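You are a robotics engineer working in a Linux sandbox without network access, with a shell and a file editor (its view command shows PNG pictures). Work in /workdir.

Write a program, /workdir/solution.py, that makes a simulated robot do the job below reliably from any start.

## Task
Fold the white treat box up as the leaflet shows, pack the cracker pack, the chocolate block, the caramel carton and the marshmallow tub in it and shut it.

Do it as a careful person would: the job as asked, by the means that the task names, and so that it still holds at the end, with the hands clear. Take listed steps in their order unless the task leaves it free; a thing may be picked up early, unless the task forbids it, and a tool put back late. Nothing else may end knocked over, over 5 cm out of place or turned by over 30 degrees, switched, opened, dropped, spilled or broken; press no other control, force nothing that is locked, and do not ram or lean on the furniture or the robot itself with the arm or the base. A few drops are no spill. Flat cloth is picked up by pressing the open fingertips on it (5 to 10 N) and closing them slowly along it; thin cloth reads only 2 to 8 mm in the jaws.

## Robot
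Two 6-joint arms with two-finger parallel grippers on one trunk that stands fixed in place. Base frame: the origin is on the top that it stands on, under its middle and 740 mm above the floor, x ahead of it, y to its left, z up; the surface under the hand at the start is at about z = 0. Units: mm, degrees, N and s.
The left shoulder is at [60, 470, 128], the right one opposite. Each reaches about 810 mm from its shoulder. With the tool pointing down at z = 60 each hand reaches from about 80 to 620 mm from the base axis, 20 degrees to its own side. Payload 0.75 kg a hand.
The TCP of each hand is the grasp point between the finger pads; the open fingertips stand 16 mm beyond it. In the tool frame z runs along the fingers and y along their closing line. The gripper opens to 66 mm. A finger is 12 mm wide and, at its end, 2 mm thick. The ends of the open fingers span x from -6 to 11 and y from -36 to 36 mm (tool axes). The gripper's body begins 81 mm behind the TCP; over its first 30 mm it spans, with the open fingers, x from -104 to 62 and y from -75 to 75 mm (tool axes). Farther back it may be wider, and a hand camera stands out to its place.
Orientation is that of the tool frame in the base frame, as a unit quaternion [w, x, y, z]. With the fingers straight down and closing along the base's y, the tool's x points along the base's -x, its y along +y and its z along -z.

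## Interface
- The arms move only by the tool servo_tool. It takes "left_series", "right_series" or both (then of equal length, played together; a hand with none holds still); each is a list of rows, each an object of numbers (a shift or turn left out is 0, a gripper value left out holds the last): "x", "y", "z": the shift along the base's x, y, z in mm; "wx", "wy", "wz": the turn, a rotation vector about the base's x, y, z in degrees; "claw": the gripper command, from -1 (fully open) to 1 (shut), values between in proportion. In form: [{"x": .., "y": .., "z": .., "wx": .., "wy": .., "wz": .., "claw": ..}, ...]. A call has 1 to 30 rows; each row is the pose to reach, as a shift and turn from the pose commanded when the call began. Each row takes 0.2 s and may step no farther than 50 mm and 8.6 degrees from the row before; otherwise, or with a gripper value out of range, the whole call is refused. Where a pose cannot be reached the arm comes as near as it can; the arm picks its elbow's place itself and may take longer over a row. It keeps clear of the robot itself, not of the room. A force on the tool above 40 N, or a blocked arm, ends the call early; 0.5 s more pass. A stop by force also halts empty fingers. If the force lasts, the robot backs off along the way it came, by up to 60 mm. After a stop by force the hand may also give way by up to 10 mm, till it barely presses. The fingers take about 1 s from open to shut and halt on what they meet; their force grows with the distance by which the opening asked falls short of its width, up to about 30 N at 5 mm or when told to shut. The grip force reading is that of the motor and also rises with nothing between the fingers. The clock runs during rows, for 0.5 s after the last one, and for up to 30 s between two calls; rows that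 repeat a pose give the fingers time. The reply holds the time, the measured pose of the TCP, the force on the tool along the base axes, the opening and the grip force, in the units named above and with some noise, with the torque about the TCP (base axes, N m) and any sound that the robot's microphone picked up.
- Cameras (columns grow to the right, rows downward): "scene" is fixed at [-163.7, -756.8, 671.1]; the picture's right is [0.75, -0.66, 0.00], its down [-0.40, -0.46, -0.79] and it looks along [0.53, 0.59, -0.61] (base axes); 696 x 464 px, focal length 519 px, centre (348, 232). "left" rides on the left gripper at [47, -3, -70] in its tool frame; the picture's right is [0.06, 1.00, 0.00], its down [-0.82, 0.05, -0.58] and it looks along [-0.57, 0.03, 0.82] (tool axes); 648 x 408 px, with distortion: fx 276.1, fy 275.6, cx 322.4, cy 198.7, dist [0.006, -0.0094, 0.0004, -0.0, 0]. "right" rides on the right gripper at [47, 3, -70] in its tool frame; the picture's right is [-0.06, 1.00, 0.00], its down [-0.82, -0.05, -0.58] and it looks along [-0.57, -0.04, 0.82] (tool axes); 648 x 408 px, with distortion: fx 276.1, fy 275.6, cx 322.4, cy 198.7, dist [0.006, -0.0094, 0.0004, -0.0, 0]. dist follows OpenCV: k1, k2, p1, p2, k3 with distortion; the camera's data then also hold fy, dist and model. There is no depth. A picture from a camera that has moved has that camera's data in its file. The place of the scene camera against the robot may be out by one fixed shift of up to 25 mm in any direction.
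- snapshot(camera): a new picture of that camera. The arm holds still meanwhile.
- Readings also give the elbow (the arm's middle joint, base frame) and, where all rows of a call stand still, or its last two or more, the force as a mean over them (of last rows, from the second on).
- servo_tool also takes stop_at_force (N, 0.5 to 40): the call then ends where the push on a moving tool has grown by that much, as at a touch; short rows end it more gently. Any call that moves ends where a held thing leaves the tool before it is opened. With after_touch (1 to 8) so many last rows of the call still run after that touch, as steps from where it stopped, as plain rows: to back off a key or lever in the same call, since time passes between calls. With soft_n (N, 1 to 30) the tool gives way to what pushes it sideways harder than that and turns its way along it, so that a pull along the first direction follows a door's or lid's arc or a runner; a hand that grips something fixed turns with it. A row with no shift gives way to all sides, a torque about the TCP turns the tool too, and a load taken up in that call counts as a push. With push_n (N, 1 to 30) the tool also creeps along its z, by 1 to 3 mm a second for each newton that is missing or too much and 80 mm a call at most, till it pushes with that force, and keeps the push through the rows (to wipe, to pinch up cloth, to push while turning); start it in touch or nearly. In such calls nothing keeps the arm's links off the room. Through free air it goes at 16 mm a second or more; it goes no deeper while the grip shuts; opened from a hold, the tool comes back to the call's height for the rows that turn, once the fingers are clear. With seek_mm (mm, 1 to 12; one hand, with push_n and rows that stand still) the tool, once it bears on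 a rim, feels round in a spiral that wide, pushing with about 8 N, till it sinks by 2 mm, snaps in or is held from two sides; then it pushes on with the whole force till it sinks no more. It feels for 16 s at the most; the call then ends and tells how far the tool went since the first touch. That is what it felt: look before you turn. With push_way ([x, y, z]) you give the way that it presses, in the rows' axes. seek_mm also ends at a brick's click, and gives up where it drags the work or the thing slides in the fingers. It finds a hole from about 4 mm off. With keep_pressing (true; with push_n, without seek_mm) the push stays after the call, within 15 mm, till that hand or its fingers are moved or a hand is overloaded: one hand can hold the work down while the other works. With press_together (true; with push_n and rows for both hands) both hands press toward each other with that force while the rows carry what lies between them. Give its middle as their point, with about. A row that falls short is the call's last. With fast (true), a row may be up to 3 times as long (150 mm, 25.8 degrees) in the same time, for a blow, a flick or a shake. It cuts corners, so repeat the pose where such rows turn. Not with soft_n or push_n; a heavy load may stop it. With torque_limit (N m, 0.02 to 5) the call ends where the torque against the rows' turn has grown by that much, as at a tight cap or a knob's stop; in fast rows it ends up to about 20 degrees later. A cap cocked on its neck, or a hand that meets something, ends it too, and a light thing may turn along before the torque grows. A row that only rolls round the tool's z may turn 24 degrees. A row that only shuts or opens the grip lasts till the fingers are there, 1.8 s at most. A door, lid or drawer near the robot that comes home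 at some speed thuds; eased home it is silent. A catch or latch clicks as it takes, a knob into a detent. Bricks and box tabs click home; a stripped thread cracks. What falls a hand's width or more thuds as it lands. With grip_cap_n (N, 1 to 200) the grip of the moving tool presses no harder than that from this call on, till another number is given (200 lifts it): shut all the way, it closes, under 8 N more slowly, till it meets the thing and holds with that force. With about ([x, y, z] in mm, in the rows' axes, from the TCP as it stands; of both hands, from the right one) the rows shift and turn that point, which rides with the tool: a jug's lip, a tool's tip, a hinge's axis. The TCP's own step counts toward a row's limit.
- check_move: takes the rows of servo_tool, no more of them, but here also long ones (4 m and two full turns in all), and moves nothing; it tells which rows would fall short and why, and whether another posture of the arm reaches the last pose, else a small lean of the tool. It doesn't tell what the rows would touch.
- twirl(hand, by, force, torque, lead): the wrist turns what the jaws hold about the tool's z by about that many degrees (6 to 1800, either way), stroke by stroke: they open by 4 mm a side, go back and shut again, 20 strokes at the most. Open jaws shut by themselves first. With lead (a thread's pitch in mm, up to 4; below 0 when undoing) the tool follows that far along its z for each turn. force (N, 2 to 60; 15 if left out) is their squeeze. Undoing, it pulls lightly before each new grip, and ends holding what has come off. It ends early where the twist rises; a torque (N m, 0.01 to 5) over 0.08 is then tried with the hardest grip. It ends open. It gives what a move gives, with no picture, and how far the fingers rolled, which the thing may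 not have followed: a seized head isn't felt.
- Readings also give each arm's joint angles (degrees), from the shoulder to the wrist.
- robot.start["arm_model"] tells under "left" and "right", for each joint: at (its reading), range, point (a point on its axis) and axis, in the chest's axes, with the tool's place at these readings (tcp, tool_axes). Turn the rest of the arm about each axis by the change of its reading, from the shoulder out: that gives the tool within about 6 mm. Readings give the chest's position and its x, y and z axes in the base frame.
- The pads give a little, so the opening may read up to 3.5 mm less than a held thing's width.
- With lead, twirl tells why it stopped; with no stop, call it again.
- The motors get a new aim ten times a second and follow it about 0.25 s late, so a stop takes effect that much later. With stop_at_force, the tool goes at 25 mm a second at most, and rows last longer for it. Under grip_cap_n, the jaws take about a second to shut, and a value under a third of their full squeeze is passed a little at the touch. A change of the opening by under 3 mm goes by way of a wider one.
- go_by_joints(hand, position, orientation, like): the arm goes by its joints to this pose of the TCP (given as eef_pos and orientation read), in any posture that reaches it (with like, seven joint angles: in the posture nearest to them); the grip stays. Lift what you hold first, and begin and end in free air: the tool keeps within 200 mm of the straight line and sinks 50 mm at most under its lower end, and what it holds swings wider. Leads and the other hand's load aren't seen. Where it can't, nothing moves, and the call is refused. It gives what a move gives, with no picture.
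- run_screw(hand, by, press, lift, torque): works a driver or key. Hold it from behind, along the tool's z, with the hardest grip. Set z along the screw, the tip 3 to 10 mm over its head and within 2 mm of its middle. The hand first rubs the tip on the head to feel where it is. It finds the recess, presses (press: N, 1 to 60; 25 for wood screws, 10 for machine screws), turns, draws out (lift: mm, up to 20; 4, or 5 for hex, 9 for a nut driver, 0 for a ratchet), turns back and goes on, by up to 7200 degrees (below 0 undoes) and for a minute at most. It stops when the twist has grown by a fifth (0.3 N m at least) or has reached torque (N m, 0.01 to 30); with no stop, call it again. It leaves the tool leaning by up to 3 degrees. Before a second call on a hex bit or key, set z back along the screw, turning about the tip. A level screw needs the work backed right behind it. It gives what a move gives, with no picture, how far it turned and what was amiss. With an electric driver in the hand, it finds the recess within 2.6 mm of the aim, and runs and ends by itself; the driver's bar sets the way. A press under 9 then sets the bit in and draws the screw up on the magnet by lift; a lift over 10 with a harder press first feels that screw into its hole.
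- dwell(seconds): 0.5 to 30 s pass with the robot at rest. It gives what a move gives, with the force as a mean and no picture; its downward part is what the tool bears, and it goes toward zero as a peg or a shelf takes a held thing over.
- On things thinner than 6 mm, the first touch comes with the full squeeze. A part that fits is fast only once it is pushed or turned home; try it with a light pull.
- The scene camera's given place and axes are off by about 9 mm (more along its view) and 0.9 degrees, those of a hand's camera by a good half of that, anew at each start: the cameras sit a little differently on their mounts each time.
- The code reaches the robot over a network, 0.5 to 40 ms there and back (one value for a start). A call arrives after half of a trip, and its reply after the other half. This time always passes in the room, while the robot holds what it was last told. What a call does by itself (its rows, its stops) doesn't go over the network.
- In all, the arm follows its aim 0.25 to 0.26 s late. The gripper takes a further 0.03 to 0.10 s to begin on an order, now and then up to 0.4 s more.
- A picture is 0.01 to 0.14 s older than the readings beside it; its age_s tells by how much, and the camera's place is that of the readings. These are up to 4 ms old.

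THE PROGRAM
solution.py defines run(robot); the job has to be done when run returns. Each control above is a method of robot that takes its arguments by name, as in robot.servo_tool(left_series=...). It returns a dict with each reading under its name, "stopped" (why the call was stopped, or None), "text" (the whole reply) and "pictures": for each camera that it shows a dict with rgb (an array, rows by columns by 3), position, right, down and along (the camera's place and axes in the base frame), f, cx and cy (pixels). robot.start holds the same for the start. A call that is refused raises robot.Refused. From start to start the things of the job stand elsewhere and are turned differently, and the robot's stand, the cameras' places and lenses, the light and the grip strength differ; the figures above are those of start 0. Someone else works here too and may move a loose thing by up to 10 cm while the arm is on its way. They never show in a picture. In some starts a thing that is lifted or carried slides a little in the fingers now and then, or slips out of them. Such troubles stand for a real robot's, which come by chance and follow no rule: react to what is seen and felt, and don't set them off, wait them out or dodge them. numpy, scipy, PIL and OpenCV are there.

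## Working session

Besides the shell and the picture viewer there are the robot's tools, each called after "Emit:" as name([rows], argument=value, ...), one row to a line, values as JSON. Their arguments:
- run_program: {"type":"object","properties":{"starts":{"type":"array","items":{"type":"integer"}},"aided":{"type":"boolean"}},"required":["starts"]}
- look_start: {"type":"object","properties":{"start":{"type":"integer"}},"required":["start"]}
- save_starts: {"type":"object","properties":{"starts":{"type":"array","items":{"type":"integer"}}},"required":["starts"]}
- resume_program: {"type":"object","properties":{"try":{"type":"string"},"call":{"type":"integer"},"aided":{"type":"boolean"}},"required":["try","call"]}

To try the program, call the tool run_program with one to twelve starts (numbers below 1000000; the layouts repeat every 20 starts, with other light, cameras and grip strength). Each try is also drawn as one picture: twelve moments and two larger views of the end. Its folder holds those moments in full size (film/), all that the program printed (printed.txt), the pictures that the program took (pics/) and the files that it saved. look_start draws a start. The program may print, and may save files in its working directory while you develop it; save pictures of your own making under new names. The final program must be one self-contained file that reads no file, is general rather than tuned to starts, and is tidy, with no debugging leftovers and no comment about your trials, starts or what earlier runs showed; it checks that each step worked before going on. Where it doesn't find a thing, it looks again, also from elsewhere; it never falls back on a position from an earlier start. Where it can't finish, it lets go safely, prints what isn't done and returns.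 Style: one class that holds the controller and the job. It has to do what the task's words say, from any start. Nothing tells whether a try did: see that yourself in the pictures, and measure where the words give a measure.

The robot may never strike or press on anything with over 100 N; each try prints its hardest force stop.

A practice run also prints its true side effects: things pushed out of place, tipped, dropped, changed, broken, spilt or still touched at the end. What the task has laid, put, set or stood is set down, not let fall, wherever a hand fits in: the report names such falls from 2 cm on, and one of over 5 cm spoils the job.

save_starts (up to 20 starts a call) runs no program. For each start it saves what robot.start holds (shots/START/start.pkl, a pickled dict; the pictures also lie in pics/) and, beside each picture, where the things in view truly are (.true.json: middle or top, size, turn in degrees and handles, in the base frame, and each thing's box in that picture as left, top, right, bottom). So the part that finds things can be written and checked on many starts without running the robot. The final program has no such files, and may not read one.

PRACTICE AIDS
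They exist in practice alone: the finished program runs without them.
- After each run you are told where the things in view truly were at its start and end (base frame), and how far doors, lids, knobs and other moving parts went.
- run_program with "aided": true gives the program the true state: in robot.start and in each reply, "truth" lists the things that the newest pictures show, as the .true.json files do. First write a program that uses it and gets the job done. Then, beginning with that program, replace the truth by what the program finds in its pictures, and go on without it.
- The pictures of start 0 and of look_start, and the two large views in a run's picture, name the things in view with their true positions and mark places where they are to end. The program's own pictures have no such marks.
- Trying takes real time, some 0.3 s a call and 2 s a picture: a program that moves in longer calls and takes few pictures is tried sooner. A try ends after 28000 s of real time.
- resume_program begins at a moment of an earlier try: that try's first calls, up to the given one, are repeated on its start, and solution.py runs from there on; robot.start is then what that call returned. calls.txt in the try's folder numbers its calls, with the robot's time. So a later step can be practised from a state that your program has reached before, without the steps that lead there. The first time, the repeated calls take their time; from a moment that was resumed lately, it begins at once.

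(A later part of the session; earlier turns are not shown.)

Emit:
run_program(starts=[400,401,402,403,405,407,409,412,413,415,417,418], aided=true)

```text
start 400: the program ran to its end; ended at 2519 s after 1310 calls; force stops 1, the hardest at 44 N; side effects: none; picture: runs/078_start400/film.png
truly, at the start (base frame, mm): white treat box middle [325.0, -200.0, 2.0], turned -178.0 degrees; cracker pack middle [333.0, 206.0, 15.0], turned -112.0 degrees; white treat box inside top [325.0, -202.0, 3.0], turned -178.0 degrees; chocolate block middle [180.0, 76.0, 10.0], turned -125.0 degrees; caramel carton middle [356.0, 88.0, 15.0], turned 95.0 degrees; marshmallow tub middle [500.0, 114.0, 18.0], turned -9.0 degrees; white treat box left side middle [440.0, -196.0, 2.0], turned to 0.0 degrees (shut 90.0, open 0.0); white treat box front wall middle [321.0, -79.0, 2.0], turned to -0.0 degrees (shut 90.0, open 0.0); white treat box back wall middle [328.0, -321.0, 2.0], turned to -0.0 degrees (shut 90.0, open 0.0); box leaflet middle [585.0, -242.0, 133.0], turned -87.0 degrees; white treat box left front ear middle [436.0, -74.0, 2.0], turned to -0.0 degrees (shut 90.0, open 0.0); white treat box left back ear middle [444.0, -317.0, 2.0], turned to 0.0 degrees (shut 90.0, open 0.0); white treat box wall top middle [320.0, -52.0, 2.0], turned to -0.0 degrees (shut 90.0, open 0.0); white treat box right side middle [209.0, -204.0, 2.0], turned to 0.0 degrees (shut 90.0, open 0.0); white treat box inner wall middle [319.0, -25.0, 2.0], turned to 0.0 degrees (shut 90.0, open 0.0); white treat box right front ear middle [205.0, -81.0, 2.0], turned to -0.0 degrees (shut 90.0, open 0.0)
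truly, at the end (base frame, mm): white treat box inside top [292.0, 85.0, 3.0], turned -178.0 degrees; palm crown middle [230.0, 340.0, 13.0], turned -90.0 degrees; white treat box wall top middle [288.0, 180.0, 50.0], turned to 82.7 degrees (shut 90.0, open 0.0); coconut collar middle [350.0, 340.0, 15.0], turned -90.0 degrees; white treat box front wall middle [288.0, 184.0, 26.0], turned to 89.4 degrees (shut 90.0, open 0.0); small trunk ring middle [210.0, 445.0, 8.0], turned -90.0 degrees; medium trunk ring middle [290.0, 445.0, 8.0], turned -90.0 degrees; white treat box inner wall middle [289.0, 176.0, 27.0], turned to 96.4 degrees (shut 90.0, open 0.0); white treat box lid flap middle [289.0, 172.0, 23.0], turned to 85.7 degrees (shut 90.0, open 0.0); large trunk ring middle [375.0, 445.0, 8.0], turned -90.0 degrees; top shoot middle [460.0, 377.0, 29.0], turned -90.0 degrees; small trunk ring middle [210.0, 530.0, 8.0], turned -90.0 degrees; medium trunk ring middle [290.0, 530.0, 8.0], turned -90.0 degrees; small coconut middle [460.0, 429.0, 21.0], turned -90.0 degrees; white treat box lid middle [292.0, 80.0, 46.0], turned to 94.1 degrees (shut 90.0, open 0.0); white treat box right side middle [200.0, 84.0, 26.0], turned to 89.6 degrees (shut 90.0, open 0.0)
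truly, parts that move: white treat box left side turns from 90 (shut) to 0 (open) degrees: 0 at the start, 0 to 147.8 on the way, 89.6 at the end; white treat box front wall turns from 90 (shut) to 0 (open) degrees: -0 at the start, -0.2 to 89.9 on the way, 89.4 at the end; white treat box back wall turns from 90 (shut) to 0 (open) degrees: -0 at the start, -0.4 to 90.5 on the way, 87.9 at the end; white treat box left front ear turns from 90 (shut) to 0 (open) degrees: -0 at the start, -26.1 to 172 on the way, 89.6 at the end; white treat box left back ear turns from 90 (shut) to 0 (open) degrees: 0 at the start, -26.3 to 168.2 on the way, 91.5 at the end; white treat box wall top turns from 90 (shut) to 0 (open) degrees: -0 at the start, -1.5 to 88.2 on the way, 82.7 at the end; white treat box right side turns from 90 (shut) to 0 (open) degrees: 0 at the start, 0 to 146.8 on the way, 89.6 at the end; white treat box inner wall turns from 90 (shut) to 0 (open) degrees: 0 at the start, -0.2 to 109.6 on the way, 96.4 at the end

start 401: the program ran to its end; ended at 2457 s after 1275 calls; force stops 1, the hardest at 40 N; side effects: none; picture: runs/078_start401/film.png
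truly, at the start (base frame, mm): white treat box middle [153.0, -191.0, 2.0], turned 170.0 degrees; cracker pack middle [220.0, 80.0, 15.0], turned -123.0 degrees; white treat box inside top [153.0, -192.0, 3.0], turned 170.0 degrees; chocolate block middle [247.0, 212.0, 10.0], turned 99.0 degrees; caramel carton middle [362.0, 268.0, 15.0], turned -88.0 degrees; marshmallow tub middle [360.0, -4.0, 18.0], turned -44.0 degrees; white treat box left front ear middle [288.0, -90.0, 2.0], turned to -0.0 degrees (shut 90.0, open 0.0); white treat box front wall middle [174.0, -72.0, 2.0], turned to -0.0 degrees (shut 90.0, open 0.0); white treat box wall top middle [179.0, -45.0, 2.0], turned to -0.0 degrees (shut 90.0, open 0.0); white treat box inner wall middle [184.0, -18.0, 2.0], turned to 0.0 degrees (shut 90.0, open 0.0); white treat box left side middle [267.0, -211.0, 2.0], turned to 0.0 degrees (shut 90.0, open 0.0); coconut collar middle [300.0, 390.0, 15.0], turned -90.0 degrees; box leaflet middle [532.0, -169.0, 133.0], turned -89.0 degrees; top shoot middle [410.0, 427.0, 29.0], turned -90.0 degrees; white treat box right front ear middle [61.0, -50.0, 2.0], turned to -0.0 degrees (shut 90.0, open 0.0); palm crown middle [180.0, 390.0, 13.0], turned -90.0 degrees
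truly, at the end (base frame, mm): white treat box inside top [296.0, 80.0, 3.0], turned -179.0 degrees; coconut collar middle [300.0, 390.0, 15.0], turned -90.0 degrees; white treat box wall top middle [295.0, 175.0, 50.0], turned to 88.1 degrees (shut 90.0, open 0.0); palm crown middle [180.0, 390.0, 13.0], turned -90.0 degrees; white treat box front wall middle [295.0, 179.0, 26.0], turned to 89.4 degrees (shut 90.0, open 0.0); white treat box inner wall middle [295.0, 171.0, 26.0], turned to 91.1 degrees (shut 90.0, open 0.0); white treat box lid flap middle [295.0, 167.0, 23.0], turned to 86.1 degrees (shut 90.0, open 0.0); medium trunk ring middle [240.0, 495.0, 8.0], turned -90.0 degrees; top shoot middle [410.0, 427.0, 29.0], turned -90.0 degrees; large trunk ring middle [325.0, 495.0, 8.0], turned -90.0 degrees; small trunk ring middle [160.0, 495.0, 8.0], turned -90.0 degrees; small coconut middle [410.0, 479.0, 21.0], turned -90.0 degrees; white treat box lid middle [296.0, 75.0, 46.0], turned to 93.7 degrees (shut 90.0, open 0.0); white treat box right side middle [204.0, 81.0, 26.0], turned to 89.5 degrees (shut 90.0, open 0.0); white treat box right lid wing middle [209.0, 77.0, 27.0], turned to 90.0 degrees (shut 90.0, open 0.0); coconut holder middle [410.0, 505.0, 7.0], turned -90.0 degrees
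truly, parts that move: white treat box left front ear turns from 90 (shut) to 0 (open) degrees: -0 at the start, -54.1 to 172 on the way, 89.6 at the end; white treat box front wall turns from 90 (shut) to 0 (open) degrees: -0 at the start, -0.4 to 89.9 on the way, 89.4 at the end; white treat box wall top turns from 90 (shut) to 0 (open) degrees: -0 at the start, -0.4 to 88.5 on the way, 88.1 at the end; white treat box inner wall turns from 90 (shut) to 0 (open) degrees: 0 at the start, 0 to 108.5 on the way, 91.1 at the end; white treat box left side turns from 90 (shut) to 0 (open) degrees: 0 at the start, 0 to 153.8 on the way, 89.5 at the end; white treat box right front ear turns from 90 (shut) to 0 (open) degrees: -0 at the start, -40.1 to 172 on the way, 89.6 at the end; white treat box left back ear turns from 90 (shut) to 0 (open) degrees: 0 at the start, -54.1 to 172 on the way, 90.2 at the end; white treat box left lid wing turns from 90 (shut) to 0 (open) degrees: 0 at the start, 0 to 172 on the way, 95.6 at the end

start 402: the program ran to its end; ended at 2414 s after 1253 calls; force stops 1, the hardest at 40 N; side effects: none; picture: runs/078_start402/film.png
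truly, at the start (base frame, mm): white treat box middle [235.0, -217.0, 2.0], turned -157.0 degrees; cracker pack middle [438.0, 182.0, 15.0], turned 121.0 degrees; white treat box inside top [236.0, -219.0, 3.0], turned -157.0 degrees; chocolate block middle [175.0, 133.0, 10.0], turned -17.0 degrees; caramel carton middle [342.0, 43.0, 15.0], turned 113.0 degrees; marshmallow tub middle [471.0, 73.0, 18.0], turned 74.0 degrees; white treat box left side middle [341.0, -171.0, 2.0], turned to 0.0 degrees (shut 90.0, open 0.0); white treat box left back ear middle [389.0, -282.0, 2.0], turned to 0.0 degrees (shut 90.0, open 0.0); white treat box back wall middle [283.0, -328.0, 2.0], turned to -0.0 degrees (shut 90.0, open 0.0); white treat box left front ear middle [292.0, -59.0, 2.0], turned to -0.0 degrees (shut 90.0, open 0.0); box leaflet middle [587.0, -285.0, 133.0], turned -92.0 degrees; coconut collar middle [350.0, 340.0, 15.0], turned -90.0 degrees; white treat box left lid wing middle [427.0, -395.0, 2.0], turned to 0.0 degrees (shut 90.0, open 0.0); white treat box front wall middle [187.0, -107.0, 2.0], turned to -0.0 degrees (shut 90.0, open 0.0); palm crown middle [230.0, 340.0, 13.0], turned -90.0 degrees; white treat box inner wall middle [165.0, -57.0, 2.0], turned to 0.0 degrees (shut 90.0, open 0.0)
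truly, at the end (base frame, mm): white treat box middle [307.0, 93.0, 2.0], turned -177.0 degrees; white treat box inside top [307.0, 91.0, 3.0], turned -177.0 degrees; palm crown middle [230.0, 340.0, 13.0], turned -90.0 degrees; white treat box wall top middle [302.0, 186.0, 50.0], turned to 87.1 degrees (shut 90.0, open 0.0); coconut collar middle [350.0, 340.0, 15.0], turned -90.0 degrees; white treat box front wall middle [302.0, 190.0, 26.0], turned to 89.4 degrees (shut 90.0, open 0.0); medium trunk ring middle [290.0, 445.0, 8.0], turned -90.0 degrees; small trunk ring middle [210.0, 445.0, 8.0], turned -90.0 degrees; white treat box inner wall middle [302.0, 183.0, 26.0], turned to 92.0 degrees (shut 90.0, open 0.0); white treat box lid flap middle [303.0, 178.0, 23.0], turned to 85.9 degrees (shut 90.0, open 0.0); large trunk ring middle [375.0, 445.0, 8.0], turned -90.0 degrees; top shoot middle [460.0, 377.0, 29.0], turned -90.0 degrees; medium trunk ring middle [290.0, 530.0, 8.0], turned -90.0 degrees; small trunk ring middle [210.0, 530.0, 8.0], turned -90.0 degrees; small coconut middle [460.0, 429.0, 21.0], turned -90.0 degrees; white treat box lid middle [307.0, 86.0, 46.0], turned to 94.0 degrees (shut 90.0, open 0.0)
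truly, parts that move: white treat box left side turns from 90 (shut) to 0 (open) degrees: 0 at the start, 0 to 148.6 on the way, 89.5 at the end; white treat box left back ear turns from 90 (shut) to 0 (open) degrees: 0 at the start, -27.8 to 172 on the way, 90.7 at the end; white treat box back wall turns from 90 (shut) to 0 (open) degrees: -0 at the start, -0.6 to 90.6 on the way, 88.1 at the end; white treat box left front ear turns from 90 (shut) to 0 (open) degrees: -0 at the start, -27.7 to 172 on the way, 89.6 at the end; white treat box left lid wing turns from 90 (shut) to 0 (open) degrees: 0 at the start, 0 to 172 on the way, 95.6 at the end; white treat box front wall turns from 90 (shut) to 0 (open) degrees: -0 at the start, -0.2 to 90.3 on the way, 89.4 at the end; white treat box inner wall turns from 90 (shut) to 0 (open) degrees: 0 at the start, 0 to 110 on the way, 92 at the end; white treat box right back ear turns from 90 (shut) to 0 (open) degrees: 0 at the start, -29.2 to 172 on the way, 92.9 at the end

start 403: the program ran to its end; ended at 2526 s after 1319 calls; force stops 1, the hardest at 40 N; side effects: none; picture: runs/078_start403/film.png
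truly, at the start (base frame, mm): white treat box middle [247.0, -321.0, 2.0], turned 168.0 degrees; cracker pack middle [125.0, -3.0, 15.0], turned 34.0 degrees; white treat box inside top [246.0, -323.0, 3.0], turned 168.0 degrees; chocolate block middle [401.0, 74.0, 10.0], turned -84.0 degrees; caramel carton middle [72.0, 103.0, 15.0], turned 107.0 degrees; marshmallow tub middle [228.0, 22.0, 18.0], turned -22.0 degrees; white treat box inner wall middle [282.0, -150.0, 2.0], turned to 0.0 degrees (shut 90.0, open 0.0); white treat box left back ear middle [336.0, -462.0, 2.0], turned to 0.0 degrees (shut 90.0, open 0.0); white treat box back wall middle [222.0, -440.0, 2.0], turned to -0.0 degrees (shut 90.0, open 0.0); white treat box wall top middle [276.0, -176.0, 2.0], turned to -0.0 degrees (shut 90.0, open 0.0); white treat box left side middle [360.0, -345.0, 2.0], turned to 0.0 degrees (shut 90.0, open 0.0); white treat box front wall middle [271.0, -203.0, 2.0], turned to -0.0 degrees (shut 90.0, open 0.0); box leaflet middle [530.0, -341.0, 133.0], turned -93.0 degrees; white treat box left lid wing middle [302.0, -577.0, 2.0], turned to 0.0 degrees (shut 90.0, open 0.0); white treat box right front ear middle [158.0, -178.0, 2.0], turned to -0.0 degrees (shut 90.0, open 0.0); white treat box lid middle [199.0, -553.0, 2.0], turned to 0.0 degrees (shut 90.0, open 0.0)
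truly, at the end (base frame, mm): white treat box inside top [288.0, 90.0, 3.0], turned -179.0 degrees; medium trunk ring middle [240.0, 395.0, 8.0], turned -90.0 degrees; palm crown middle [180.0, 290.0, 13.0], turned -90.0 degrees; white treat box wall top middle [286.0, 185.0, 50.0], turned to 89.0 degrees (shut 90.0, open 0.0); coconut collar middle [300.0, 290.0, 15.0], turned -90.0 degrees; small trunk ring middle [160.0, 395.0, 8.0], turned -90.0 degrees; large trunk ring middle [325.0, 395.0, 8.0], turned -90.0 degrees; white treat box front wall middle [286.0, 189.0, 26.0], turned to 89.4 degrees (shut 90.0, open 0.0); white treat box inner wall middle [286.0, 182.0, 26.0], turned to 90.2 degrees (shut 90.0, open 0.0); white treat box lid flap middle [286.0, 177.0, 23.0], turned to 85.2 degrees (shut 90.0, open 0.0); top shoot middle [410.0, 327.0, 29.0], turned -90.0 degrees; medium trunk ring middle [240.0, 480.0, 8.0], turned -90.0 degrees; small coconut middle [410.0, 379.0, 21.0], turned -90.0 degrees; small trunk ring middle [160.0, 480.0, 8.0], turned -90.0 degrees; large trunk ring middle [325.0, 480.0, 8.0], turned -90.0 degrees; small coconut middle [410.0, 431.0, 21.0], turned -90.0 degrees
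truly, parts that move: white treat box inner wall turns from 90 (shut) to 0 (open) degrees: 0 at the start, 0 to 110.2 on the way, 90.2 at the end; white treat box left back ear turns from 90 (shut) to 0 (open) degrees: 0 at the start, -51.4 to 169.5 on the way, 89.5 at the end; white treat box back wall turns from 90 (shut) to 0 (open) degrees: -0 at the start, -0.4 to 90.5 on the way, 87.5 at the end; white treat box wall top turns from 90 (shut) to 0 (open) degrees: -0 at the start, -1.8 to 96.9 on the way, 89 at the end; white treat box left side turns from 90 (shut) to 0 (open) degrees: 0 at the start, 0 to 153.9 on the way, 89.6 at the end; white treat box front wall turns from 90 (shut) to 0 (open) degrees: -0 at the start, -0.2 to 90.3 on the way, 89.4 at the end; white treat box left lid wing turns from 90 (shut) to 0 (open) degrees: 0 at the start, 0 to 172 on the way, 93.8 at the end; white treat box right front ear turns from 90 (shut) to 0 (open) degrees: -0 at the start, -29.7 to 172 on the way, 89.6 at the end

start 405: the program ran to its end; ended at 2688 s after 1472 calls; force stops 2, the hardest at 42 N; side effects: none; picture: runs/078_start405/film.png
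truly, at the start (base frame, mm): white treat box middle [258.0, -138.0, 2.0], turned -156.0 degrees; cracker pack middle [290.0, 191.0, 15.0], turned -57.0 degrees; white treat box inside top [259.0, -139.0, 3.0], turned -156.0 degrees; chocolate block middle [301.0, 284.0, 10.0], turned 168.0 degrees; caramel carton middle [428.0, 179.0, 15.0], turned -39.0 degrees; marshmallow tub middle [59.0, 137.0, 18.0], turned -31.0 degrees; white treat box left front ear middle [314.0, 21.0, 2.0], turned to -0.0 degrees (shut 90.0, open 0.0); white treat box left side middle [364.0, -91.0, 2.0], turned to 0.0 degrees (shut 90.0, open 0.0); white treat box front wall middle [209.0, -27.0, 2.0], turned to -0.0 degrees (shut 90.0, open 0.0); white treat box wall top middle [198.0, -2.0, 2.0], turned to -0.0 degrees (shut 90.0, open 0.0); white treat box inner wall middle [187.0, 22.0, 2.0], turned to 0.0 degrees (shut 90.0, open 0.0); box leaflet middle [592.0, -92.0, 133.0], turned -90.0 degrees; white treat box left back ear middle [413.0, -201.0, 2.0], turned to 0.0 degrees (shut 90.0, open 0.0); white treat box back wall middle [307.0, -248.0, 2.0], turned to -0.0 degrees (shut 90.0, open 0.0); white treat box right front ear middle [103.0, -73.0, 2.0], turned to -0.0 degrees (shut 90.0, open 0.0); white treat box right side middle [153.0, -184.0, 2.0], turned to 0.0 degrees (shut 90.0, open 0.0)
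truly, at the end (base frame, mm): white treat box inside top [294.0, 80.0, 3.0], turned -179.0 degrees; white treat box wall top middle [292.0, 175.0, 50.0], turned to 89.6 degrees (shut 90.0, open 0.0); palm crown middle [230.0, 440.0, 13.0], turned -90.0 degrees; white treat box front wall middle [292.0, 178.0, 26.0], turned to 89.4 degrees (shut 90.0, open 0.0); white treat box inner wall middle [292.0, 171.0, 26.0], turned to 89.5 degrees (shut 90.0, open 0.0); white treat box lid flap middle [292.0, 167.0, 24.0], turned to 86.4 degrees (shut 90.0, open 0.0); coconut collar middle [350.0, 440.0, 15.0], turned -90.0 degrees; small trunk ring middle [210.0, 545.0, 8.0], turned -90.0 degrees; medium trunk ring middle [290.0, 545.0, 8.0], turned -90.0 degrees; white treat box lid middle [294.0, 75.0, 47.0], turned to 93.5 degrees (shut 90.0, open 0.0); white treat box right side middle [202.0, 80.0, 26.0], turned to 89.5 degrees (shut 90.0, open 0.0); white treat box right lid wing middle [206.0, 76.0, 28.0], turned to 89.5 degrees (shut 90.0, open 0.0); top shoot middle [460.0, 477.0, 29.0], turned -90.0 degrees; large trunk ring middle [375.0, 545.0, 8.0], turned -90.0 degrees; white treat box left lid wing middle [379.0, 79.0, 28.0], turned to 94.6 degrees (shut 90.0, open 0.0); white treat box left side middle [385.0, 83.0, 26.0], turned to 90.7 degrees (shut 90.0, open 0.0)
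truly, parts that move: white treat box left front ear turns from 90 (shut) to 0 (open) degrees: -0 at the start, -68.9 to 172 on the way, 89.6 at the end; white treat box left side turns from 90 (shut) to 0 (open) degrees: 0 at the start, 0 to 158.1 on the way, 90.7 at the end; white treat box front wall turns from 90 (shut) to 0 (open) degrees: -0 at the start, -0.2 to 90.2 on the way, 89.4 at the end; white treat box wall top turns from 90 (shut) to 0 (open) degrees: -0 at the start, -0.2 to 96.2 on the way, 89.6 at the end; white treat box inner wall turns from 90 (shut) to 0 (open) degrees: 0 at the start, 0 to 110.1 on the way, 89.5 at the end; white treat box left back ear turns from 90 (shut) to 0 (open) degrees: 0 at the start, -68.9 to 172 on the way, 92.1 at the end; white treat box back wall turns from 90 (shut) to 0 (open) degrees: -0 at the start, -0.3 to 90.6 on the way, 88.3 at the end; white treat box right front ear turns from 90 (shut) to 0 (open) degrees: -0 at the start, -37.6 to 172 on the way, 89.6 at the end

start 407: the program ran to its end; ended at 2381 s after 1268 calls; force stops 1, the hardest at 40 N; side effects: none; picture: runs/078_start407/film.png
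truly, at the start (base frame, mm): white treat box middle [239.0, -193.0, 2.0], turned 167.0 degrees; cracker pack middle [493.0, 166.0, 15.0], turned 114.0 degrees; white treat box inside top [239.0, -195.0, 3.0], turned 167.0 degrees; chocolate block middle [345.0, 208.0, 10.0], turned -172.0 degrees; caramel carton middle [394.0, 36.0, 15.0], turned -178.0 degrees; marshmallow tub middle [220.0, 194.0, 18.0], turned -21.0 degrees; white treat box front wall middle [266.0, -76.0, 2.0], turned to -0.0 degrees (shut 90.0, open 0.0); white treat box wall top middle [272.0, -49.0, 2.0], turned to -0.0 degrees (shut 90.0, open 0.0); white treat box inner wall middle [278.0, -23.0, 2.0], turned to 0.0 degrees (shut 90.0, open 0.0); white treat box left front ear middle [379.0, -100.0, 2.0], turned to -0.0 degrees (shut 90.0, open 0.0); white treat box right front ear middle [154.0, -48.0, 2.0], turned to -0.0 degrees (shut 90.0, open 0.0); white treat box left side middle [352.0, -219.0, 2.0], turned to 0.0 degrees (shut 90.0, open 0.0); white treat box right side middle [126.0, -167.0, 2.0], turned to 0.0 degrees (shut 90.0, open 0.0); white treat box back wall middle [212.0, -311.0, 2.0], turned to -0.0 degrees (shut 90.0, open 0.0); white treat box left back ear middle [324.0, -337.0, 2.0], turned to 0.0 degrees (shut 90.0, open 0.0); white treat box right back ear middle [99.0, -285.0, 2.0], turned to 0.0 degrees (shut 90.0, open 0.0)
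truly, at the end (base frame, mm): white treat box inside top [296.0, 82.0, 3.0], turned -179.0 degrees; palm crown middle [230.0, 390.0, 13.0], turned -90.0 degrees; white treat box wall top middle [296.0, 178.0, 50.0], turned to 83.9 degrees (shut 90.0, open 0.0); coconut collar middle [350.0, 390.0, 15.0], turned -90.0 degrees; white treat box front wall middle [295.0, 181.0, 26.0], turned to 89.4 degrees (shut 90.0, open 0.0); white treat box inner wall middle [296.0, 174.0, 27.0], turned to 95.2 degrees (shut 90.0, open 0.0); white treat box lid flap middle [296.0, 170.0, 23.0], turned to 86.1 degrees (shut 90.0, open 0.0); medium trunk ring middle [290.0, 495.0, 8.0], turned -90.0 degrees; small trunk ring middle [210.0, 495.0, 8.0], turned -90.0 degrees; large trunk ring middle [375.0, 495.0, 8.0], turned -90.0 degrees; top shoot middle [460.0, 427.0, 29.0], turned -90.0 degrees; white treat box lid middle [296.0, 78.0, 46.0], turned to 93.8 degrees (shut 90.0, open 0.0); white treat box right side middle [205.0, 83.0, 26.0], turned to 89.5 degrees (shut 90.0, open 0.0); small coconut middle [460.0, 479.0, 21.0], turned -90.0 degrees; white treat box right lid wing middle [209.0, 79.0, 27.0], turned to 88.9 degrees (shut 90.0, open 0.0); medium trunk ring middle [290.0, 580.0, 8.0], turned -90.0 degrees
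truly, parts that move: white treat box front wall turns from 90 (shut) to 0 (open) degrees: -0 at the start, -0.2 to 90 on the way, 89.4 at the end; white treat box wall top turns from 90 (shut) to 0 (open) degrees: -0 at the start, -1.6 to 88.1 on the way, 83.9 at the end; white treat box inner wall turns from 90 (shut) to 0 (open) degrees: 0 at the start, 0 to 109.4 on the way, 95.2 at the end; white treat box left front ear turns from 90 (shut) to 0 (open) degrees: -0 at the start, -23.8 to 172 on the way, 89.6 at the end; white treat box right front ear turns from 90 (shut) to 0 (open) degrees: -0 at the start, -29.2 to 172 on the way, 89.6 at the end; white treat box left side turns from 90 (shut) to 0 (open) degrees: 0 at the start, 0 to 147.6 on the way, 89.5 at the end; white treat box right side turns from 90 (shut) to 0 (open) degrees: 0 at the start, 0 to 148.5 on the way, 89.5 at the end; white treat box back wall turns from 90 (shut) to 0 (open) degrees: -0 at the start, -0.4 to 90.5 on the way, 88.3 at the end

start 409: the program ran to its end; ended at 2319 s after 1227 calls; force stops 0; side effects: none; picture: runs/078_start409/film.png
truly, at the start (base frame, mm): white treat box middle [224.0, -224.0, 2.0], turned -171.0 degrees; cracker pack middle [206.0, 66.0, 15.0], turned -91.0 degrees; white treat box inside top [224.0, -226.0, 3.0], turned -171.0 degrees; chocolate block middle [360.0, -8.0, 10.0], turned 139.0 degrees; caramel carton middle [190.0, 169.0, 15.0], turned -56.0 degrees; marshmallow tub middle [458.0, 34.0, 18.0], turned -50.0 degrees; white treat box left front ear middle [318.0, -85.0, 2.0], turned to -0.0 degrees (shut 90.0, open 0.0); white treat box left side middle [338.0, -206.0, 2.0], turned to 0.0 degrees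 (shut 90.0, open 0.0); white treat box inner wall middle [196.0, -51.0, 2.0], turned to 0.0 degrees (shut 90.0, open 0.0); coconut collar middle [300.0, 290.0, 15.0], turned -90.0 degrees; white treat box wall top middle [200.0, -78.0, 2.0], turned to -0.0 degrees (shut 90.0, open 0.0); white treat box front wall middle [204.0, -105.0, 2.0], turned to -0.0 degrees (shut 90.0, open 0.0); white treat box left back ear middle [357.0, -324.0, 2.0], turned to 0.0 degrees (shut 90.0, open 0.0); box leaflet middle [539.0, -232.0, 133.0], turned -88.0 degrees; white treat box back wall middle [243.0, -343.0, 2.0], turned to -0.0 degrees (shut 90.0, open 0.0); top shoot middle [410.0, 327.0, 29.0], turned -90.0 degrees
truly, at the end (base frame, mm): white treat box inside top [312.0, 89.0, 3.0], turned -178.0 degrees; coconut collar middle [300.0, 290.0, 15.0], turned -90.0 degrees; medium trunk ring middle [240.0, 395.0, 8.0], turned -90.0 degrees; white treat box wall top middle [308.0, 184.0, 50.0], turned to 89.2 degrees (shut 90.0, open 0.0); palm crown middle [180.0, 290.0, 13.0], turned -90.0 degrees; large trunk ring middle [325.0, 395.0, 8.0], turned -90.0 degrees; small trunk ring middle [160.0, 395.0, 8.0], turned -90.0 degrees; white treat box front wall middle [307.0, 188.0, 26.0], turned to 89.4 degrees (shut 90.0, open 0.0); top shoot middle [410.0, 327.0, 29.0], turned -90.0 degrees; white treat box inner wall middle [308.0, 181.0, 26.0], turned to 90.0 degrees (shut 90.0, open 0.0); white treat box lid flap middle [308.0, 176.0, 23.0], turned to 86.3 degrees (shut 90.0, open 0.0); small coconut middle [410.0, 379.0, 21.0], turned -90.0 degrees; medium trunk ring middle [240.0, 480.0, 8.0], turned -90.0 degrees; large trunk ring middle [325.0, 480.0, 8.0], turned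 -90.0 degrees; small coconut middle [410.0, 431.0, 21.0], turned -90.0 degrees; coconut holder middle [410.0, 405.0, 7.0], turned -90.0 degrees
truly, parts that move: white treat box left front ear turns from 90 (shut) to 0 (open) degrees: -0 at the start, -25.4 to 170.1 on the way, 89.6 at the end; white treat box left side turns from 90 (shut) to 0 (open) degrees: 0 at the start, 0 to 148.3 on the way, 89.6 at the end; white treat box inner wall turns from 90 (shut) to 0 (open) degrees: 0 at the start, 0 to 109.2 on the way, 90 at the end; white treat box wall top turns from 90 (shut) to 0 (open) degrees: -0 at the start, -0.6 to 93.5 on the way, 89.2 at the end; white treat box front wall turns from 90 (shut) to 0 (open) degrees: -0 at the start, -0.2 to 90 on the way, 89.4 at the end; white treat box left back ear turns from 90 (shut) to 0 (open) degrees: 0 at the start, -25.6 to 172 on the way, 90.4 at the end; white treat box back wall turns from 90 (shut) to 0 (open) degrees: -0 at the start, -0.3 to 90.5 on the way, 88.5 at the end; white treat box right back ear turns from 90 (shut) to 0 (open) degrees: 0 at the start, -27.1 to 172 on the way, 90.1 at the end

start 412: the program ran to its end; ended at 2402 s after 1279 calls; force stops 2, the hardest at 40 N; side effects: none; picture: runs/078_start412/film.png
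truly, at the start (base frame, mm): white treat box middle [225.0, -224.0, 2.0], turned -165.0 degrees; cracker pack middle [167.0, 80.0, 15.0], turned -93.0 degrees; white treat box inside top [225.0, -226.0, 3.0], turned -165.0 degrees; chocolate block middle [296.0, 109.0, 10.0], turned -66.0 degrees; caramel carton middle [191.0, 282.0, 15.0], turned 44.0 degrees; marshmallow tub middle [420.0, 209.0, 18.0], turned -48.0 degrees; white treat box left side middle [336.0, -194.0, 2.0], turned to 0.0 degrees (shut 90.0, open 0.0); white treat box left front ear middle [304.0, -76.0, 2.0], turned to -0.0 degrees (shut 90.0, open 0.0); white treat box front wall middle [193.0, -108.0, 2.0], turned to -0.0 degrees (shut 90.0, open 0.0); box leaflet middle [542.0, -151.0, 133.0], turned -92.0 degrees; white treat box wall top middle [186.0, -82.0, 2.0], turned to -0.0 degrees (shut 90.0, open 0.0); white treat box left back ear middle [368.0, -310.0, 2.0], turned to 0.0 degrees (shut 90.0, open 0.0); white treat box inner wall middle [179.0, -56.0, 2.0], turned to 0.0 degrees (shut 90.0, open 0.0); white treat box back wall middle [257.0, -341.0, 2.0], turned to -0.0 degrees (shut 90.0, open 0.0); white treat box right side middle [113.0, -255.0, 2.0], turned to 0.0 degrees (shut 90.0, open 0.0); white treat box right front ear middle [81.0, -137.0, 2.0], turned to -0.0 degrees (shut 90.0, open 0.0)
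truly, at the end (base frame, mm): white treat box inside top [287.0, 85.0, 3.0], turned -178.0 degrees; white treat box wall top middle [284.0, 181.0, 50.0], turned to 85.7 degrees (shut 90.0, open 0.0); coconut collar middle [300.0, 390.0, 15.0], turned -90.0 degrees; palm crown middle [180.0, 390.0, 13.0], turned -90.0 degrees; white treat box front wall middle [284.0, 184.0, 26.0], turned to 89.4 degrees (shut 90.0, open 0.0); white treat box inner wall middle [284.0, 177.0, 26.0], turned to 93.4 degrees (shut 90.0, open 0.0); white treat box lid flap middle [284.0, 172.0, 23.0], turned to 85.2 degrees (shut 90.0, open 0.0); medium trunk ring middle [240.0, 495.0, 8.0], turned -90.0 degrees; top shoot middle [410.0, 427.0, 29.0], turned -90.0 degrees; large trunk ring middle [325.0, 495.0, 8.0], turned -90.0 degrees; small trunk ring middle [160.0, 495.0, 8.0], turned -90.0 degrees; small coconut middle [410.0, 479.0, 21.0], turned -90.0 degrees; white treat box lid middle [287.0, 80.0, 46.0], turned to 94.5 degrees (shut 90.0, open 0.0); white treat box right side middle [195.0, 84.0, 26.0], turned to 89.6 degrees (shut 90.0, open 0.0); white treat box right lid wing middle [200.0, 80.0, 27.0], turned to 89.5 degrees (shut 90.0, open 0.0); coconut holder middle [410.0, 505.0, 7.0], turned -90.0 degrees
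truly, parts that move: white treat box left side turns from 90 (shut) to 0 (open) degrees: 0 at the start, 0 to 150.9 on the way, 89.6 at the end; white treat box left front ear turns from 90 (shut) to 0 (open) degrees: -0 at the start, -34.5 to 172 on the way, 89.6 at the end; white treat box front wall turns from 90 (shut) to 0 (open) degrees: -0 at the start, -0.2 to 89.9 on the way, 89.4 at the end; white treat box wall top turns from 90 (shut) to 0 (open) degrees: -0 at the start, -2 to 88 on the way, 85.7 at the end; white treat box left back ear turns from 90 (shut) to 0 (open) degrees: 0 at the start, -34.7 to 167.4 on the way, 93.1 at the end; white treat box inner wall turns from 90 (shut) to 0 (open) degrees: 0 at the start, 0 to 109.2 on the way, 93.4 at the end; white treat box back wall turns from 90 (shut) to 0 (open) degrees: -0 at the start, -0.2 to 90.5 on the way, 87.5 at the end; white treat box right side turns from 90 (shut) to 0 (open) degrees: 0 at the start, 0 to 150.3 on the way, 89.6 at the end

start 413: the program ran to its end; ended at 2454 s after 1330 calls; force stops 2, the hardest at 40 N; side effects: none; picture: runs/078_start413/film.png
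truly, at the start (base frame, mm): white treat box middle [212.0, -245.0, 2.0], turned 144.0 degrees; cracker pack middle [200.0, 189.0, 15.0], turned 137.0 degrees; white treat box inside top [211.0, -247.0, 3.0], turned 144.0 degrees; chocolate block middle [56.0, 149.0, 10.0], turned 86.0 degrees; caramel carton middle [145.0, 29.0, 15.0], turned -91.0 degrees; marshmallow tub middle [336.0, 42.0, 18.0], turned -37.0 degrees; box leaflet middle [536.0, -223.0, 133.0], turned -86.0 degrees; white treat box inner wall middle [316.0, -104.0, 2.0], turned to 0.0 degrees (shut 90.0, open 0.0); white treat box left side middle [305.0, -314.0, 2.0], turned to 0.0 degrees (shut 90.0, open 0.0); white treat box left front ear middle [378.0, -215.0, 2.0], turned to -0.0 degrees (shut 90.0, open 0.0); white treat box wall top middle [300.0, -126.0, 2.0], turned to -0.0 degrees (shut 90.0, open 0.0); white treat box right front ear middle [191.0, -78.0, 2.0], turned to -0.0 degrees (shut 90.0, open 0.0); white treat box front wall middle [284.0, -148.0, 2.0], turned to -0.0 degrees (shut 90.0, open 0.0); coconut collar middle [300.0, 340.0, 15.0], turned -90.0 degrees; white treat box left back ear middle [234.0, -410.0, 2.0], turned to 0.0 degrees (shut 90.0, open 0.0); top shoot middle [410.0, 377.0, 29.0], turned -90.0 degrees
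truly, at the end (base frame, mm): white treat box inside top [299.0, 93.0, 3.0], turned 180.0 degrees; coconut collar middle [300.0, 340.0, 15.0], turned -90.0 degrees; white treat box wall top middle [299.0, 188.0, 50.0], turned to 84.1 degrees (shut 90.0, open 0.0); palm crown middle [180.0, 340.0, 13.0], turned -90.0 degrees; medium trunk ring middle [240.0, 445.0, 8.0], turned -90.0 degrees; white treat box front wall middle [299.0, 191.0, 26.0], turned to 89.4 degrees (shut 90.0, open 0.0); white treat box inner wall middle [299.0, 184.0, 27.0], turned to 95.0 degrees (shut 90.0, open 0.0); large trunk ring middle [325.0, 445.0, 8.0], turned -90.0 degrees; top shoot middle [410.0, 377.0, 29.0], turned -90.0 degrees; white treat box lid flap middle [299.0, 180.0, 23.0], turned to 85.2 degrees (shut 90.0, open 0.0); small trunk ring middle [160.0, 445.0, 8.0], turned -90.0 degrees; small coconut middle [410.0, 429.0, 21.0], turned -90.0 degrees; small coconut middle [410.0, 481.0, 21.0], turned -90.0 degrees; coconut holder middle [410.0, 455.0, 7.0], turned -90.0 degrees; medium trunk ring middle [240.0, 530.0, 8.0], turned -90.0 degrees; large trunk ring middle [325.0, 530.0, 8.0], turned -90.0 degrees
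truly, parts that move: white treat box inner wall turns from 90 (shut) to 0 (open) degrees: 0 at the start, 0 to 110.2 on the way, 95 at the end; white treat box left side turns from 90 (shut) to 0 (open) degrees: 0 at the start, 0 to 149.6 on the way, 89.6 at the end; white treat box left front ear turns from 90 (shut) to 0 (open) degrees: -0 at the start, -30.2 to 172 on the way, 89.6 at the end; white treat box wall top turns from 90 (shut) to 0 (open) degrees: -0 at the start, -1.9 to 89.4 on the way, 84.1 at the end; white treat box right front ear turns from 90 (shut) to 0 (open) degrees: -0 at the start, -25.9 to 172 on the way, 89.6 at the end; white treat box front wall turns from 90 (shut) to 0 (open) degrees: -0 at the start, -0.2 to 90.1 on the way, 89.4 at the end; white treat box left back ear turns from 90 (shut) to 0 (open) degrees: 0 at the start, -30.4 to 172 on the way, 90.3 at the end; white treat box back wall turns from 90 (shut) to 0 (open) degrees: -0 at the start, -0.4 to 90.5 on the way, 87.5 at the end

start 415: the program ran to its end; ended at 584 s after 312 calls; force stops 0; side effects: none; picture: runs/078_start415/film.png
truly, at the start (base frame, mm): white treat box middle [232.0, -231.0, 2.0], turned 179.0 degrees; cracker pack middle [308.0, 24.0, 15.0], turned 85.0 degrees; white treat box inside top [232.0, -233.0, 3.0], turned 179.0 degrees; chocolate block middle [168.0, 202.0, 10.0], turned 101.0 degrees; caramel carton middle [430.0, 247.0, 15.0], turned -117.0 degrees; marshmallow tub middle [356.0, 130.0, 18.0], turned 36.0 degrees; white treat box left side middle [347.0, -233.0, 2.0], turned to 0.0 degrees (shut 90.0, open 0.0); white treat box left front ear middle [350.0, -111.0, 2.0], turned to -0.0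 degrees (shut 90.0, open 0.0); white treat box left back ear middle [345.0, -354.0, 2.0], turned to 0.0 degrees (shut 90.0, open 0.0); box leaflet middle [583.0, -272.0, 133.0], turned -91.0 degrees; white treat box front wall middle [234.0, -110.0, 2.0], turned to -0.0 degrees (shut 90.0, open 0.0); white treat box wall top middle [235.0, -83.0, 2.0], turned to -0.0 degrees (shut 90.0, open 0.0); white treat box back wall middle [229.0, -352.0, 2.0], turned to -0.0 degrees (shut 90.0, open 0.0); white treat box inner wall middle [235.0, -56.0, 2.0], turned to 0.0 degrees (shut 90.0, open 0.0); coconut collar middle [350.0, 340.0, 15.0], turned -90.0 degrees; white treat box right side middle [116.0, -229.0, 2.0], turned to 0.0 degrees (shut 90.0, open 0.0)
truly, at the end (base frame, mm): white treat box middle [232.0, -231.0, 2.0], turned 179.0 degrees; cracker pack middle [308.0, 24.0, 15.0], turned 85.0 degrees; white treat box inside top [232.0, -233.0, 3.0], turned 179.0 degrees; chocolate block middle [168.0, 202.0, 10.0], turned 101.0 degrees; caramel carton middle [430.0, 247.0, 15.0], turned -117.0 degrees; marshmallow tub middle [356.0, 130.0, 18.0], turned 36.0 degrees; palm crown middle [230.0, 340.0, 13.0], turned -90.0 degrees; white treat box right side middle [116.0, -229.0, 2.0], turned to 0.0 degrees (shut 90.0, open 0.0); coconut collar middle [350.0, 340.0, 15.0], turned -90.0 degrees; white treat box front wall middle [234.0, -110.0, 2.0], turned to -0.0 degrees (shut 90.0, open 0.0); small trunk ring middle [210.0, 445.0, 8.0], turned -90.0 degrees; medium trunk ring middle [290.0, 445.0, 8.0], turned -90.0 degrees; white treat box right front ear middle [119.0, -106.0, 2.0], turned to -0.0 degrees (shut 90.0, open 0.0); white treat box wall top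 middle [235.0, -83.0, 2.0], turned to -0.0 degrees (shut 90.0, open 0.0); white treat box back wall middle [229.0, -352.0, 2.0], turned to -0.0 degrees (shut 90.0, open 0.0); white treat box right back ear middle [114.0, -349.0, 2.0], turned to 0.0 degrees (shut 90.0, open 0.0)
truly, parts that move: white treat box left side turns from 90 (shut) to 0 (open) degrees: 0 at the start, 0 to 0 on the way, 0 at the end; white treat box left front ear turns from 90 (shut) to 0 (open) degrees: -0 at the start, -0 to -0 on the way, -0 at the end; white treat box left back ear turns from 90 (shut) to 0 (open) degrees: 0 at the start, 0 to 0 on the way, 0 at the end; white treat box front wall turns from 90 (shut) to 0 (open) degrees: -0 at the start, -0 to -0 on the way, -0 at the end; white treat box wall top turns from 90 (shut) to 0 (open) degrees: -0 at the start, -0 to -0 on the way, -0 at the end; white treat box back wall turns from 90 (shut) to 0 (open) degrees: -0 at the start, -0 to -0 on the way, -0 at the end; white treat box inner wall turns from 90 (shut) to 0 (open) degrees: 0 at the start, 0 to 0 on the way, 0 at the end; white treat box right side turns from 90 (shut) to 0 (open) degrees: 0 at the start, 0 to 0 on the way, 0 at the end

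start 417: the program ran to its end; ended at 2503 s after 1318 calls; force stops 1, the hardest at 45 N; side effects: none; picture: runs/078_start417/film.png
truly, at the start (base frame, mm): white treat box middle [292.0, -249.0, 2.0], turned 163.0 degrees; cracker pack middle [421.0, 2.0, 15.0], turned -83.0 degrees; white treat box inside top [292.0, -251.0, 3.0], turned 163.0 degrees; chocolate block middle [429.0, 137.0, 10.0], turned 55.0 degrees; caramel carton middle [225.0, 62.0, 15.0], turned 75.0 degrees; marshmallow tub middle [310.0, 90.0, 18.0], turned 168.0 degrees; white treat box left side middle [403.0, -283.0, 2.0], turned to 0.0 degrees (shut 90.0, open 0.0); white treat box front wall middle [328.0, -133.0, 2.0], turned to -0.0 degrees (shut 90.0, open 0.0); white treat box left front ear middle [439.0, -166.0, 2.0], turned to -0.0 degrees (shut 90.0, open 0.0); white treat box inner wall middle [344.0, -82.0, 2.0], turned to 0.0 degrees (shut 90.0, open 0.0); white treat box wall top middle [336.0, -107.0, 2.0], turned to -0.0 degrees (shut 90.0, open 0.0); box leaflet middle [581.0, -240.0, 133.0], turned -90.0 degrees; white treat box right side middle [182.0, -215.0, 2.0], turned to 0.0 degrees (shut 90.0, open 0.0); white treat box right front ear middle [218.0, -98.0, 2.0], turned to -0.0 degrees (shut 90.0, open 0.0); white treat box back wall middle [257.0, -364.0, 2.0], turned to -0.0 degrees (shut 90.0, open 0.0); white treat box left back ear middle [368.0, -398.0, 2.0], turned to 0.0 degrees (shut 90.0, open 0.0)
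truly, at the end (base frame, mm): white treat box inside top [286.0, 88.0, 3.0], turned -178.0 degrees; palm crown middle [230.0, 290.0, 13.0], turned -90.0 degrees; small trunk ring middle [210.0, 395.0, 8.0], turned -90.0 degrees; medium trunk ring middle [290.0, 395.0, 8.0], turned -90.0 degrees; white treat box wall top middle [283.0, 184.0, 50.0], turned to 87.9 degrees (shut 90.0, open 0.0); coconut collar middle [350.0, 290.0, 15.0], turned -90.0 degrees; white treat box front wall middle [283.0, 187.0, 26.0], turned to 89.4 degrees (shut 90.0, open 0.0); white treat box inner wall middle [283.0, 180.0, 26.0], turned to 91.2 degrees (shut 90.0, open 0.0); white treat box lid flap middle [283.0, 175.0, 23.0], turned to 86.1 degrees (shut 90.0, open 0.0); large trunk ring middle [375.0, 395.0, 8.0], turned -90.0 degrees; small trunk ring middle [210.0, 480.0, 8.0], turned -90.0 degrees; medium trunk ring middle [290.0, 480.0, 8.0], turned -90.0 degrees; large trunk ring middle [375.0, 480.0, 8.0], turned -90.0 degrees; top shoot middle [460.0, 327.0, 29.0], turned -90.0 degrees; small coconut middle [460.0, 379.0, 21.0], turned -90.0 degrees; white treat box lid middle [287.0, 84.0, 46.0], turned to 93.7 degrees (shut 90.0, open 0.0)
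truly, parts that move: white treat box left side turns from 90 (shut) to 0 (open) degrees: 0 at the start, 0 to 149.2 on the way, 89.5 at the end; white treat box front wall turns from 90 (shut) to 0 (open) degrees: -0 at the start, -0.2 to 90.2 on the way, 89.4 at the end; white treat box left front ear turns from 90 (shut) to 0 (open) degrees: -0 at the start, -29.2 to 171.6 on the way, 89.6 at the end; white treat box inner wall turns from 90 (shut) to 0 (open) degrees: 0 at the start, 0 to 109.8 on the way, 91.2 at the end; white treat box wall top turns from 90 (shut) to 0 (open) degrees: -0 at the start, -3.2 to 91.9 on the way, 87.9 at the end; white treat box right side turns from 90 (shut) to 0 (open) degrees: 0 at the start, 0 to 147.3 on the way, 89.5 at the end; white treat box right front ear turns from 90 (shut) to 0 (open) degrees: -0 at the start, -28.2 to 172 on the way, 89.6 at the end; white treat box back wall turns from 90 (shut) to 0 (open) degrees: -0 at the start, -0.5 to 90.5 on the way, 88.3 at the end

start 418: the program ran to its end; ended at 2464 s after 1324 calls; force stops 2, the hardest at 40 N; side effects: none; picture: runs/078_start418/film.png
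truly, at the start (base frame, mm): white treat box middle [244.0, -148.0, 2.0], turned 160.0 degrees; cracker pack middle [233.0, 145.0, 15.0], turned 146.0 degrees; white treat box inside top [244.0, -150.0, 3.0], turned 160.0 degrees; chocolate block middle [481.0, 228.0, 10.0], turned -14.0 degrees; caramel carton middle [353.0, 100.0, 15.0], turned 72.0 degrees; marshmallow tub middle [111.0, 139.0, 18.0], turned 57.0 degrees; white treat box left front ear middle [394.0, -72.0, 2.0], turned to -0.0 degrees (shut 90.0, open 0.0); white treat box front wall middle [285.0, -34.0, 2.0], turned to -0.0 degrees (shut 90.0, open 0.0); white treat box wall top middle [294.0, -9.0, 2.0], turned to -0.0 degrees (shut 90.0, open 0.0); white treat box left side middle [353.0, -187.0, 2.0], turned to 0.0 degrees (shut 90.0, open 0.0); white treat box inner wall middle [303.0, 17.0, 2.0], turned to 0.0 degrees (shut 90.0, open 0.0); box leaflet middle [593.0, -103.0, 133.0], turned -88.0 degrees; white treat box right front ear middle [177.0, 6.0, 2.0], turned to -0.0 degrees (shut 90.0, open 0.0); white treat box right side middle [135.0, -109.0, 2.0], turned to 0.0 degrees (shut 90.0, open 0.0); white treat box left back ear middle [313.0, -300.0, 2.0], turned to 0.0 degrees (shut 90.0, open 0.0); white treat box back wall middle [204.0, -262.0, 2.0], turned to -0.0 degrees (shut 90.0, open 0.0)
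truly, at the end (base frame, mm): white treat box inside top [297.0, 77.0, 3.0], turned -179.0 degrees; white treat box wall top middle [296.0, 172.0, 50.0], turned to 88.6 degrees (shut 90.0, open 0.0); palm crown middle [230.0, 440.0, 13.0], turned -90.0 degrees; white treat box front wall middle [296.0, 175.0, 26.0], turned to 89.4 degrees (shut 90.0, open 0.0); white treat box inner wall middle [296.0, 168.0, 26.0], turned to 90.6 degrees (shut 90.0, open 0.0); white treat box lid flap middle [296.0, 164.0, 23.0], turned to 86.5 degrees (shut 90.0, open 0.0); coconut collar middle [350.0, 440.0, 15.0], turned -90.0 degrees; small trunk ring middle [210.0, 545.0, 8.0], turned -90.0 degrees; medium trunk ring middle [290.0, 545.0, 8.0], turned -90.0 degrees; white treat box lid middle [297.0, 72.0, 46.0], turned to 93.4 degrees (shut 90.0, open 0.0); white treat box right side middle [206.0, 77.0, 26.0], turned to 89.6 degrees (shut 90.0, open 0.0); white treat box right lid wing middle [210.0, 74.0, 27.0], turned to 89.2 degrees (shut 90.0, open 0.0); top shoot middle [460.0, 477.0, 29.0], turned -90.0 degrees; large trunk ring middle [375.0, 545.0, 8.0], turned -90.0 degrees; white treat box left lid wing middle [383.0, 76.0, 27.0], turned to 95.4 degrees (shut 90.0, open 0.0); white treat box left side middle [389.0, 80.0, 26.0], turned to 89.6 degrees (shut 90.0, open 0.0)
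truly, parts that move: white treat box left front ear turns from 90 (shut) to 0 (open) degrees: -0 at the start, -29.3 to 172 on the way, 89.6 at the end; white treat box front wall turns from 90 (shut) to 0 (open) degrees: -0 at the start, -0.2 to 89.8 on the way, 89.4 at the end; white treat box wall top turns from 90 (shut) to 0 (open) degrees: -0 at the start, -2 to 92.7 on the way, 88.6 at the end; white treat box left side turns from 90 (shut) to 0 (open) degrees: 0 at the start, 0 to 149.6 on the way, 89.6 at the end; white treat box inner wall turns from 90 (shut) to 0 (open) degrees: 0 at the start, 0 to 109.4 on the way, 90.6 at the end; white treat box right front ear turns from 90 (shut) to 0 (open) degrees: -0 at the start, -36.4 to 172 on the way, 89.6 at the end; white treat box right side turns from 90 (shut) to 0 (open) degrees: 0 at the start, 0 to 151.3 on the way, 89.6 at the end; white treat box left back ear turns from 90 (shut) to 0 (open) degrees: 0 at the start, -29.5 to 167.4 on the way, 91.7 at the end
```

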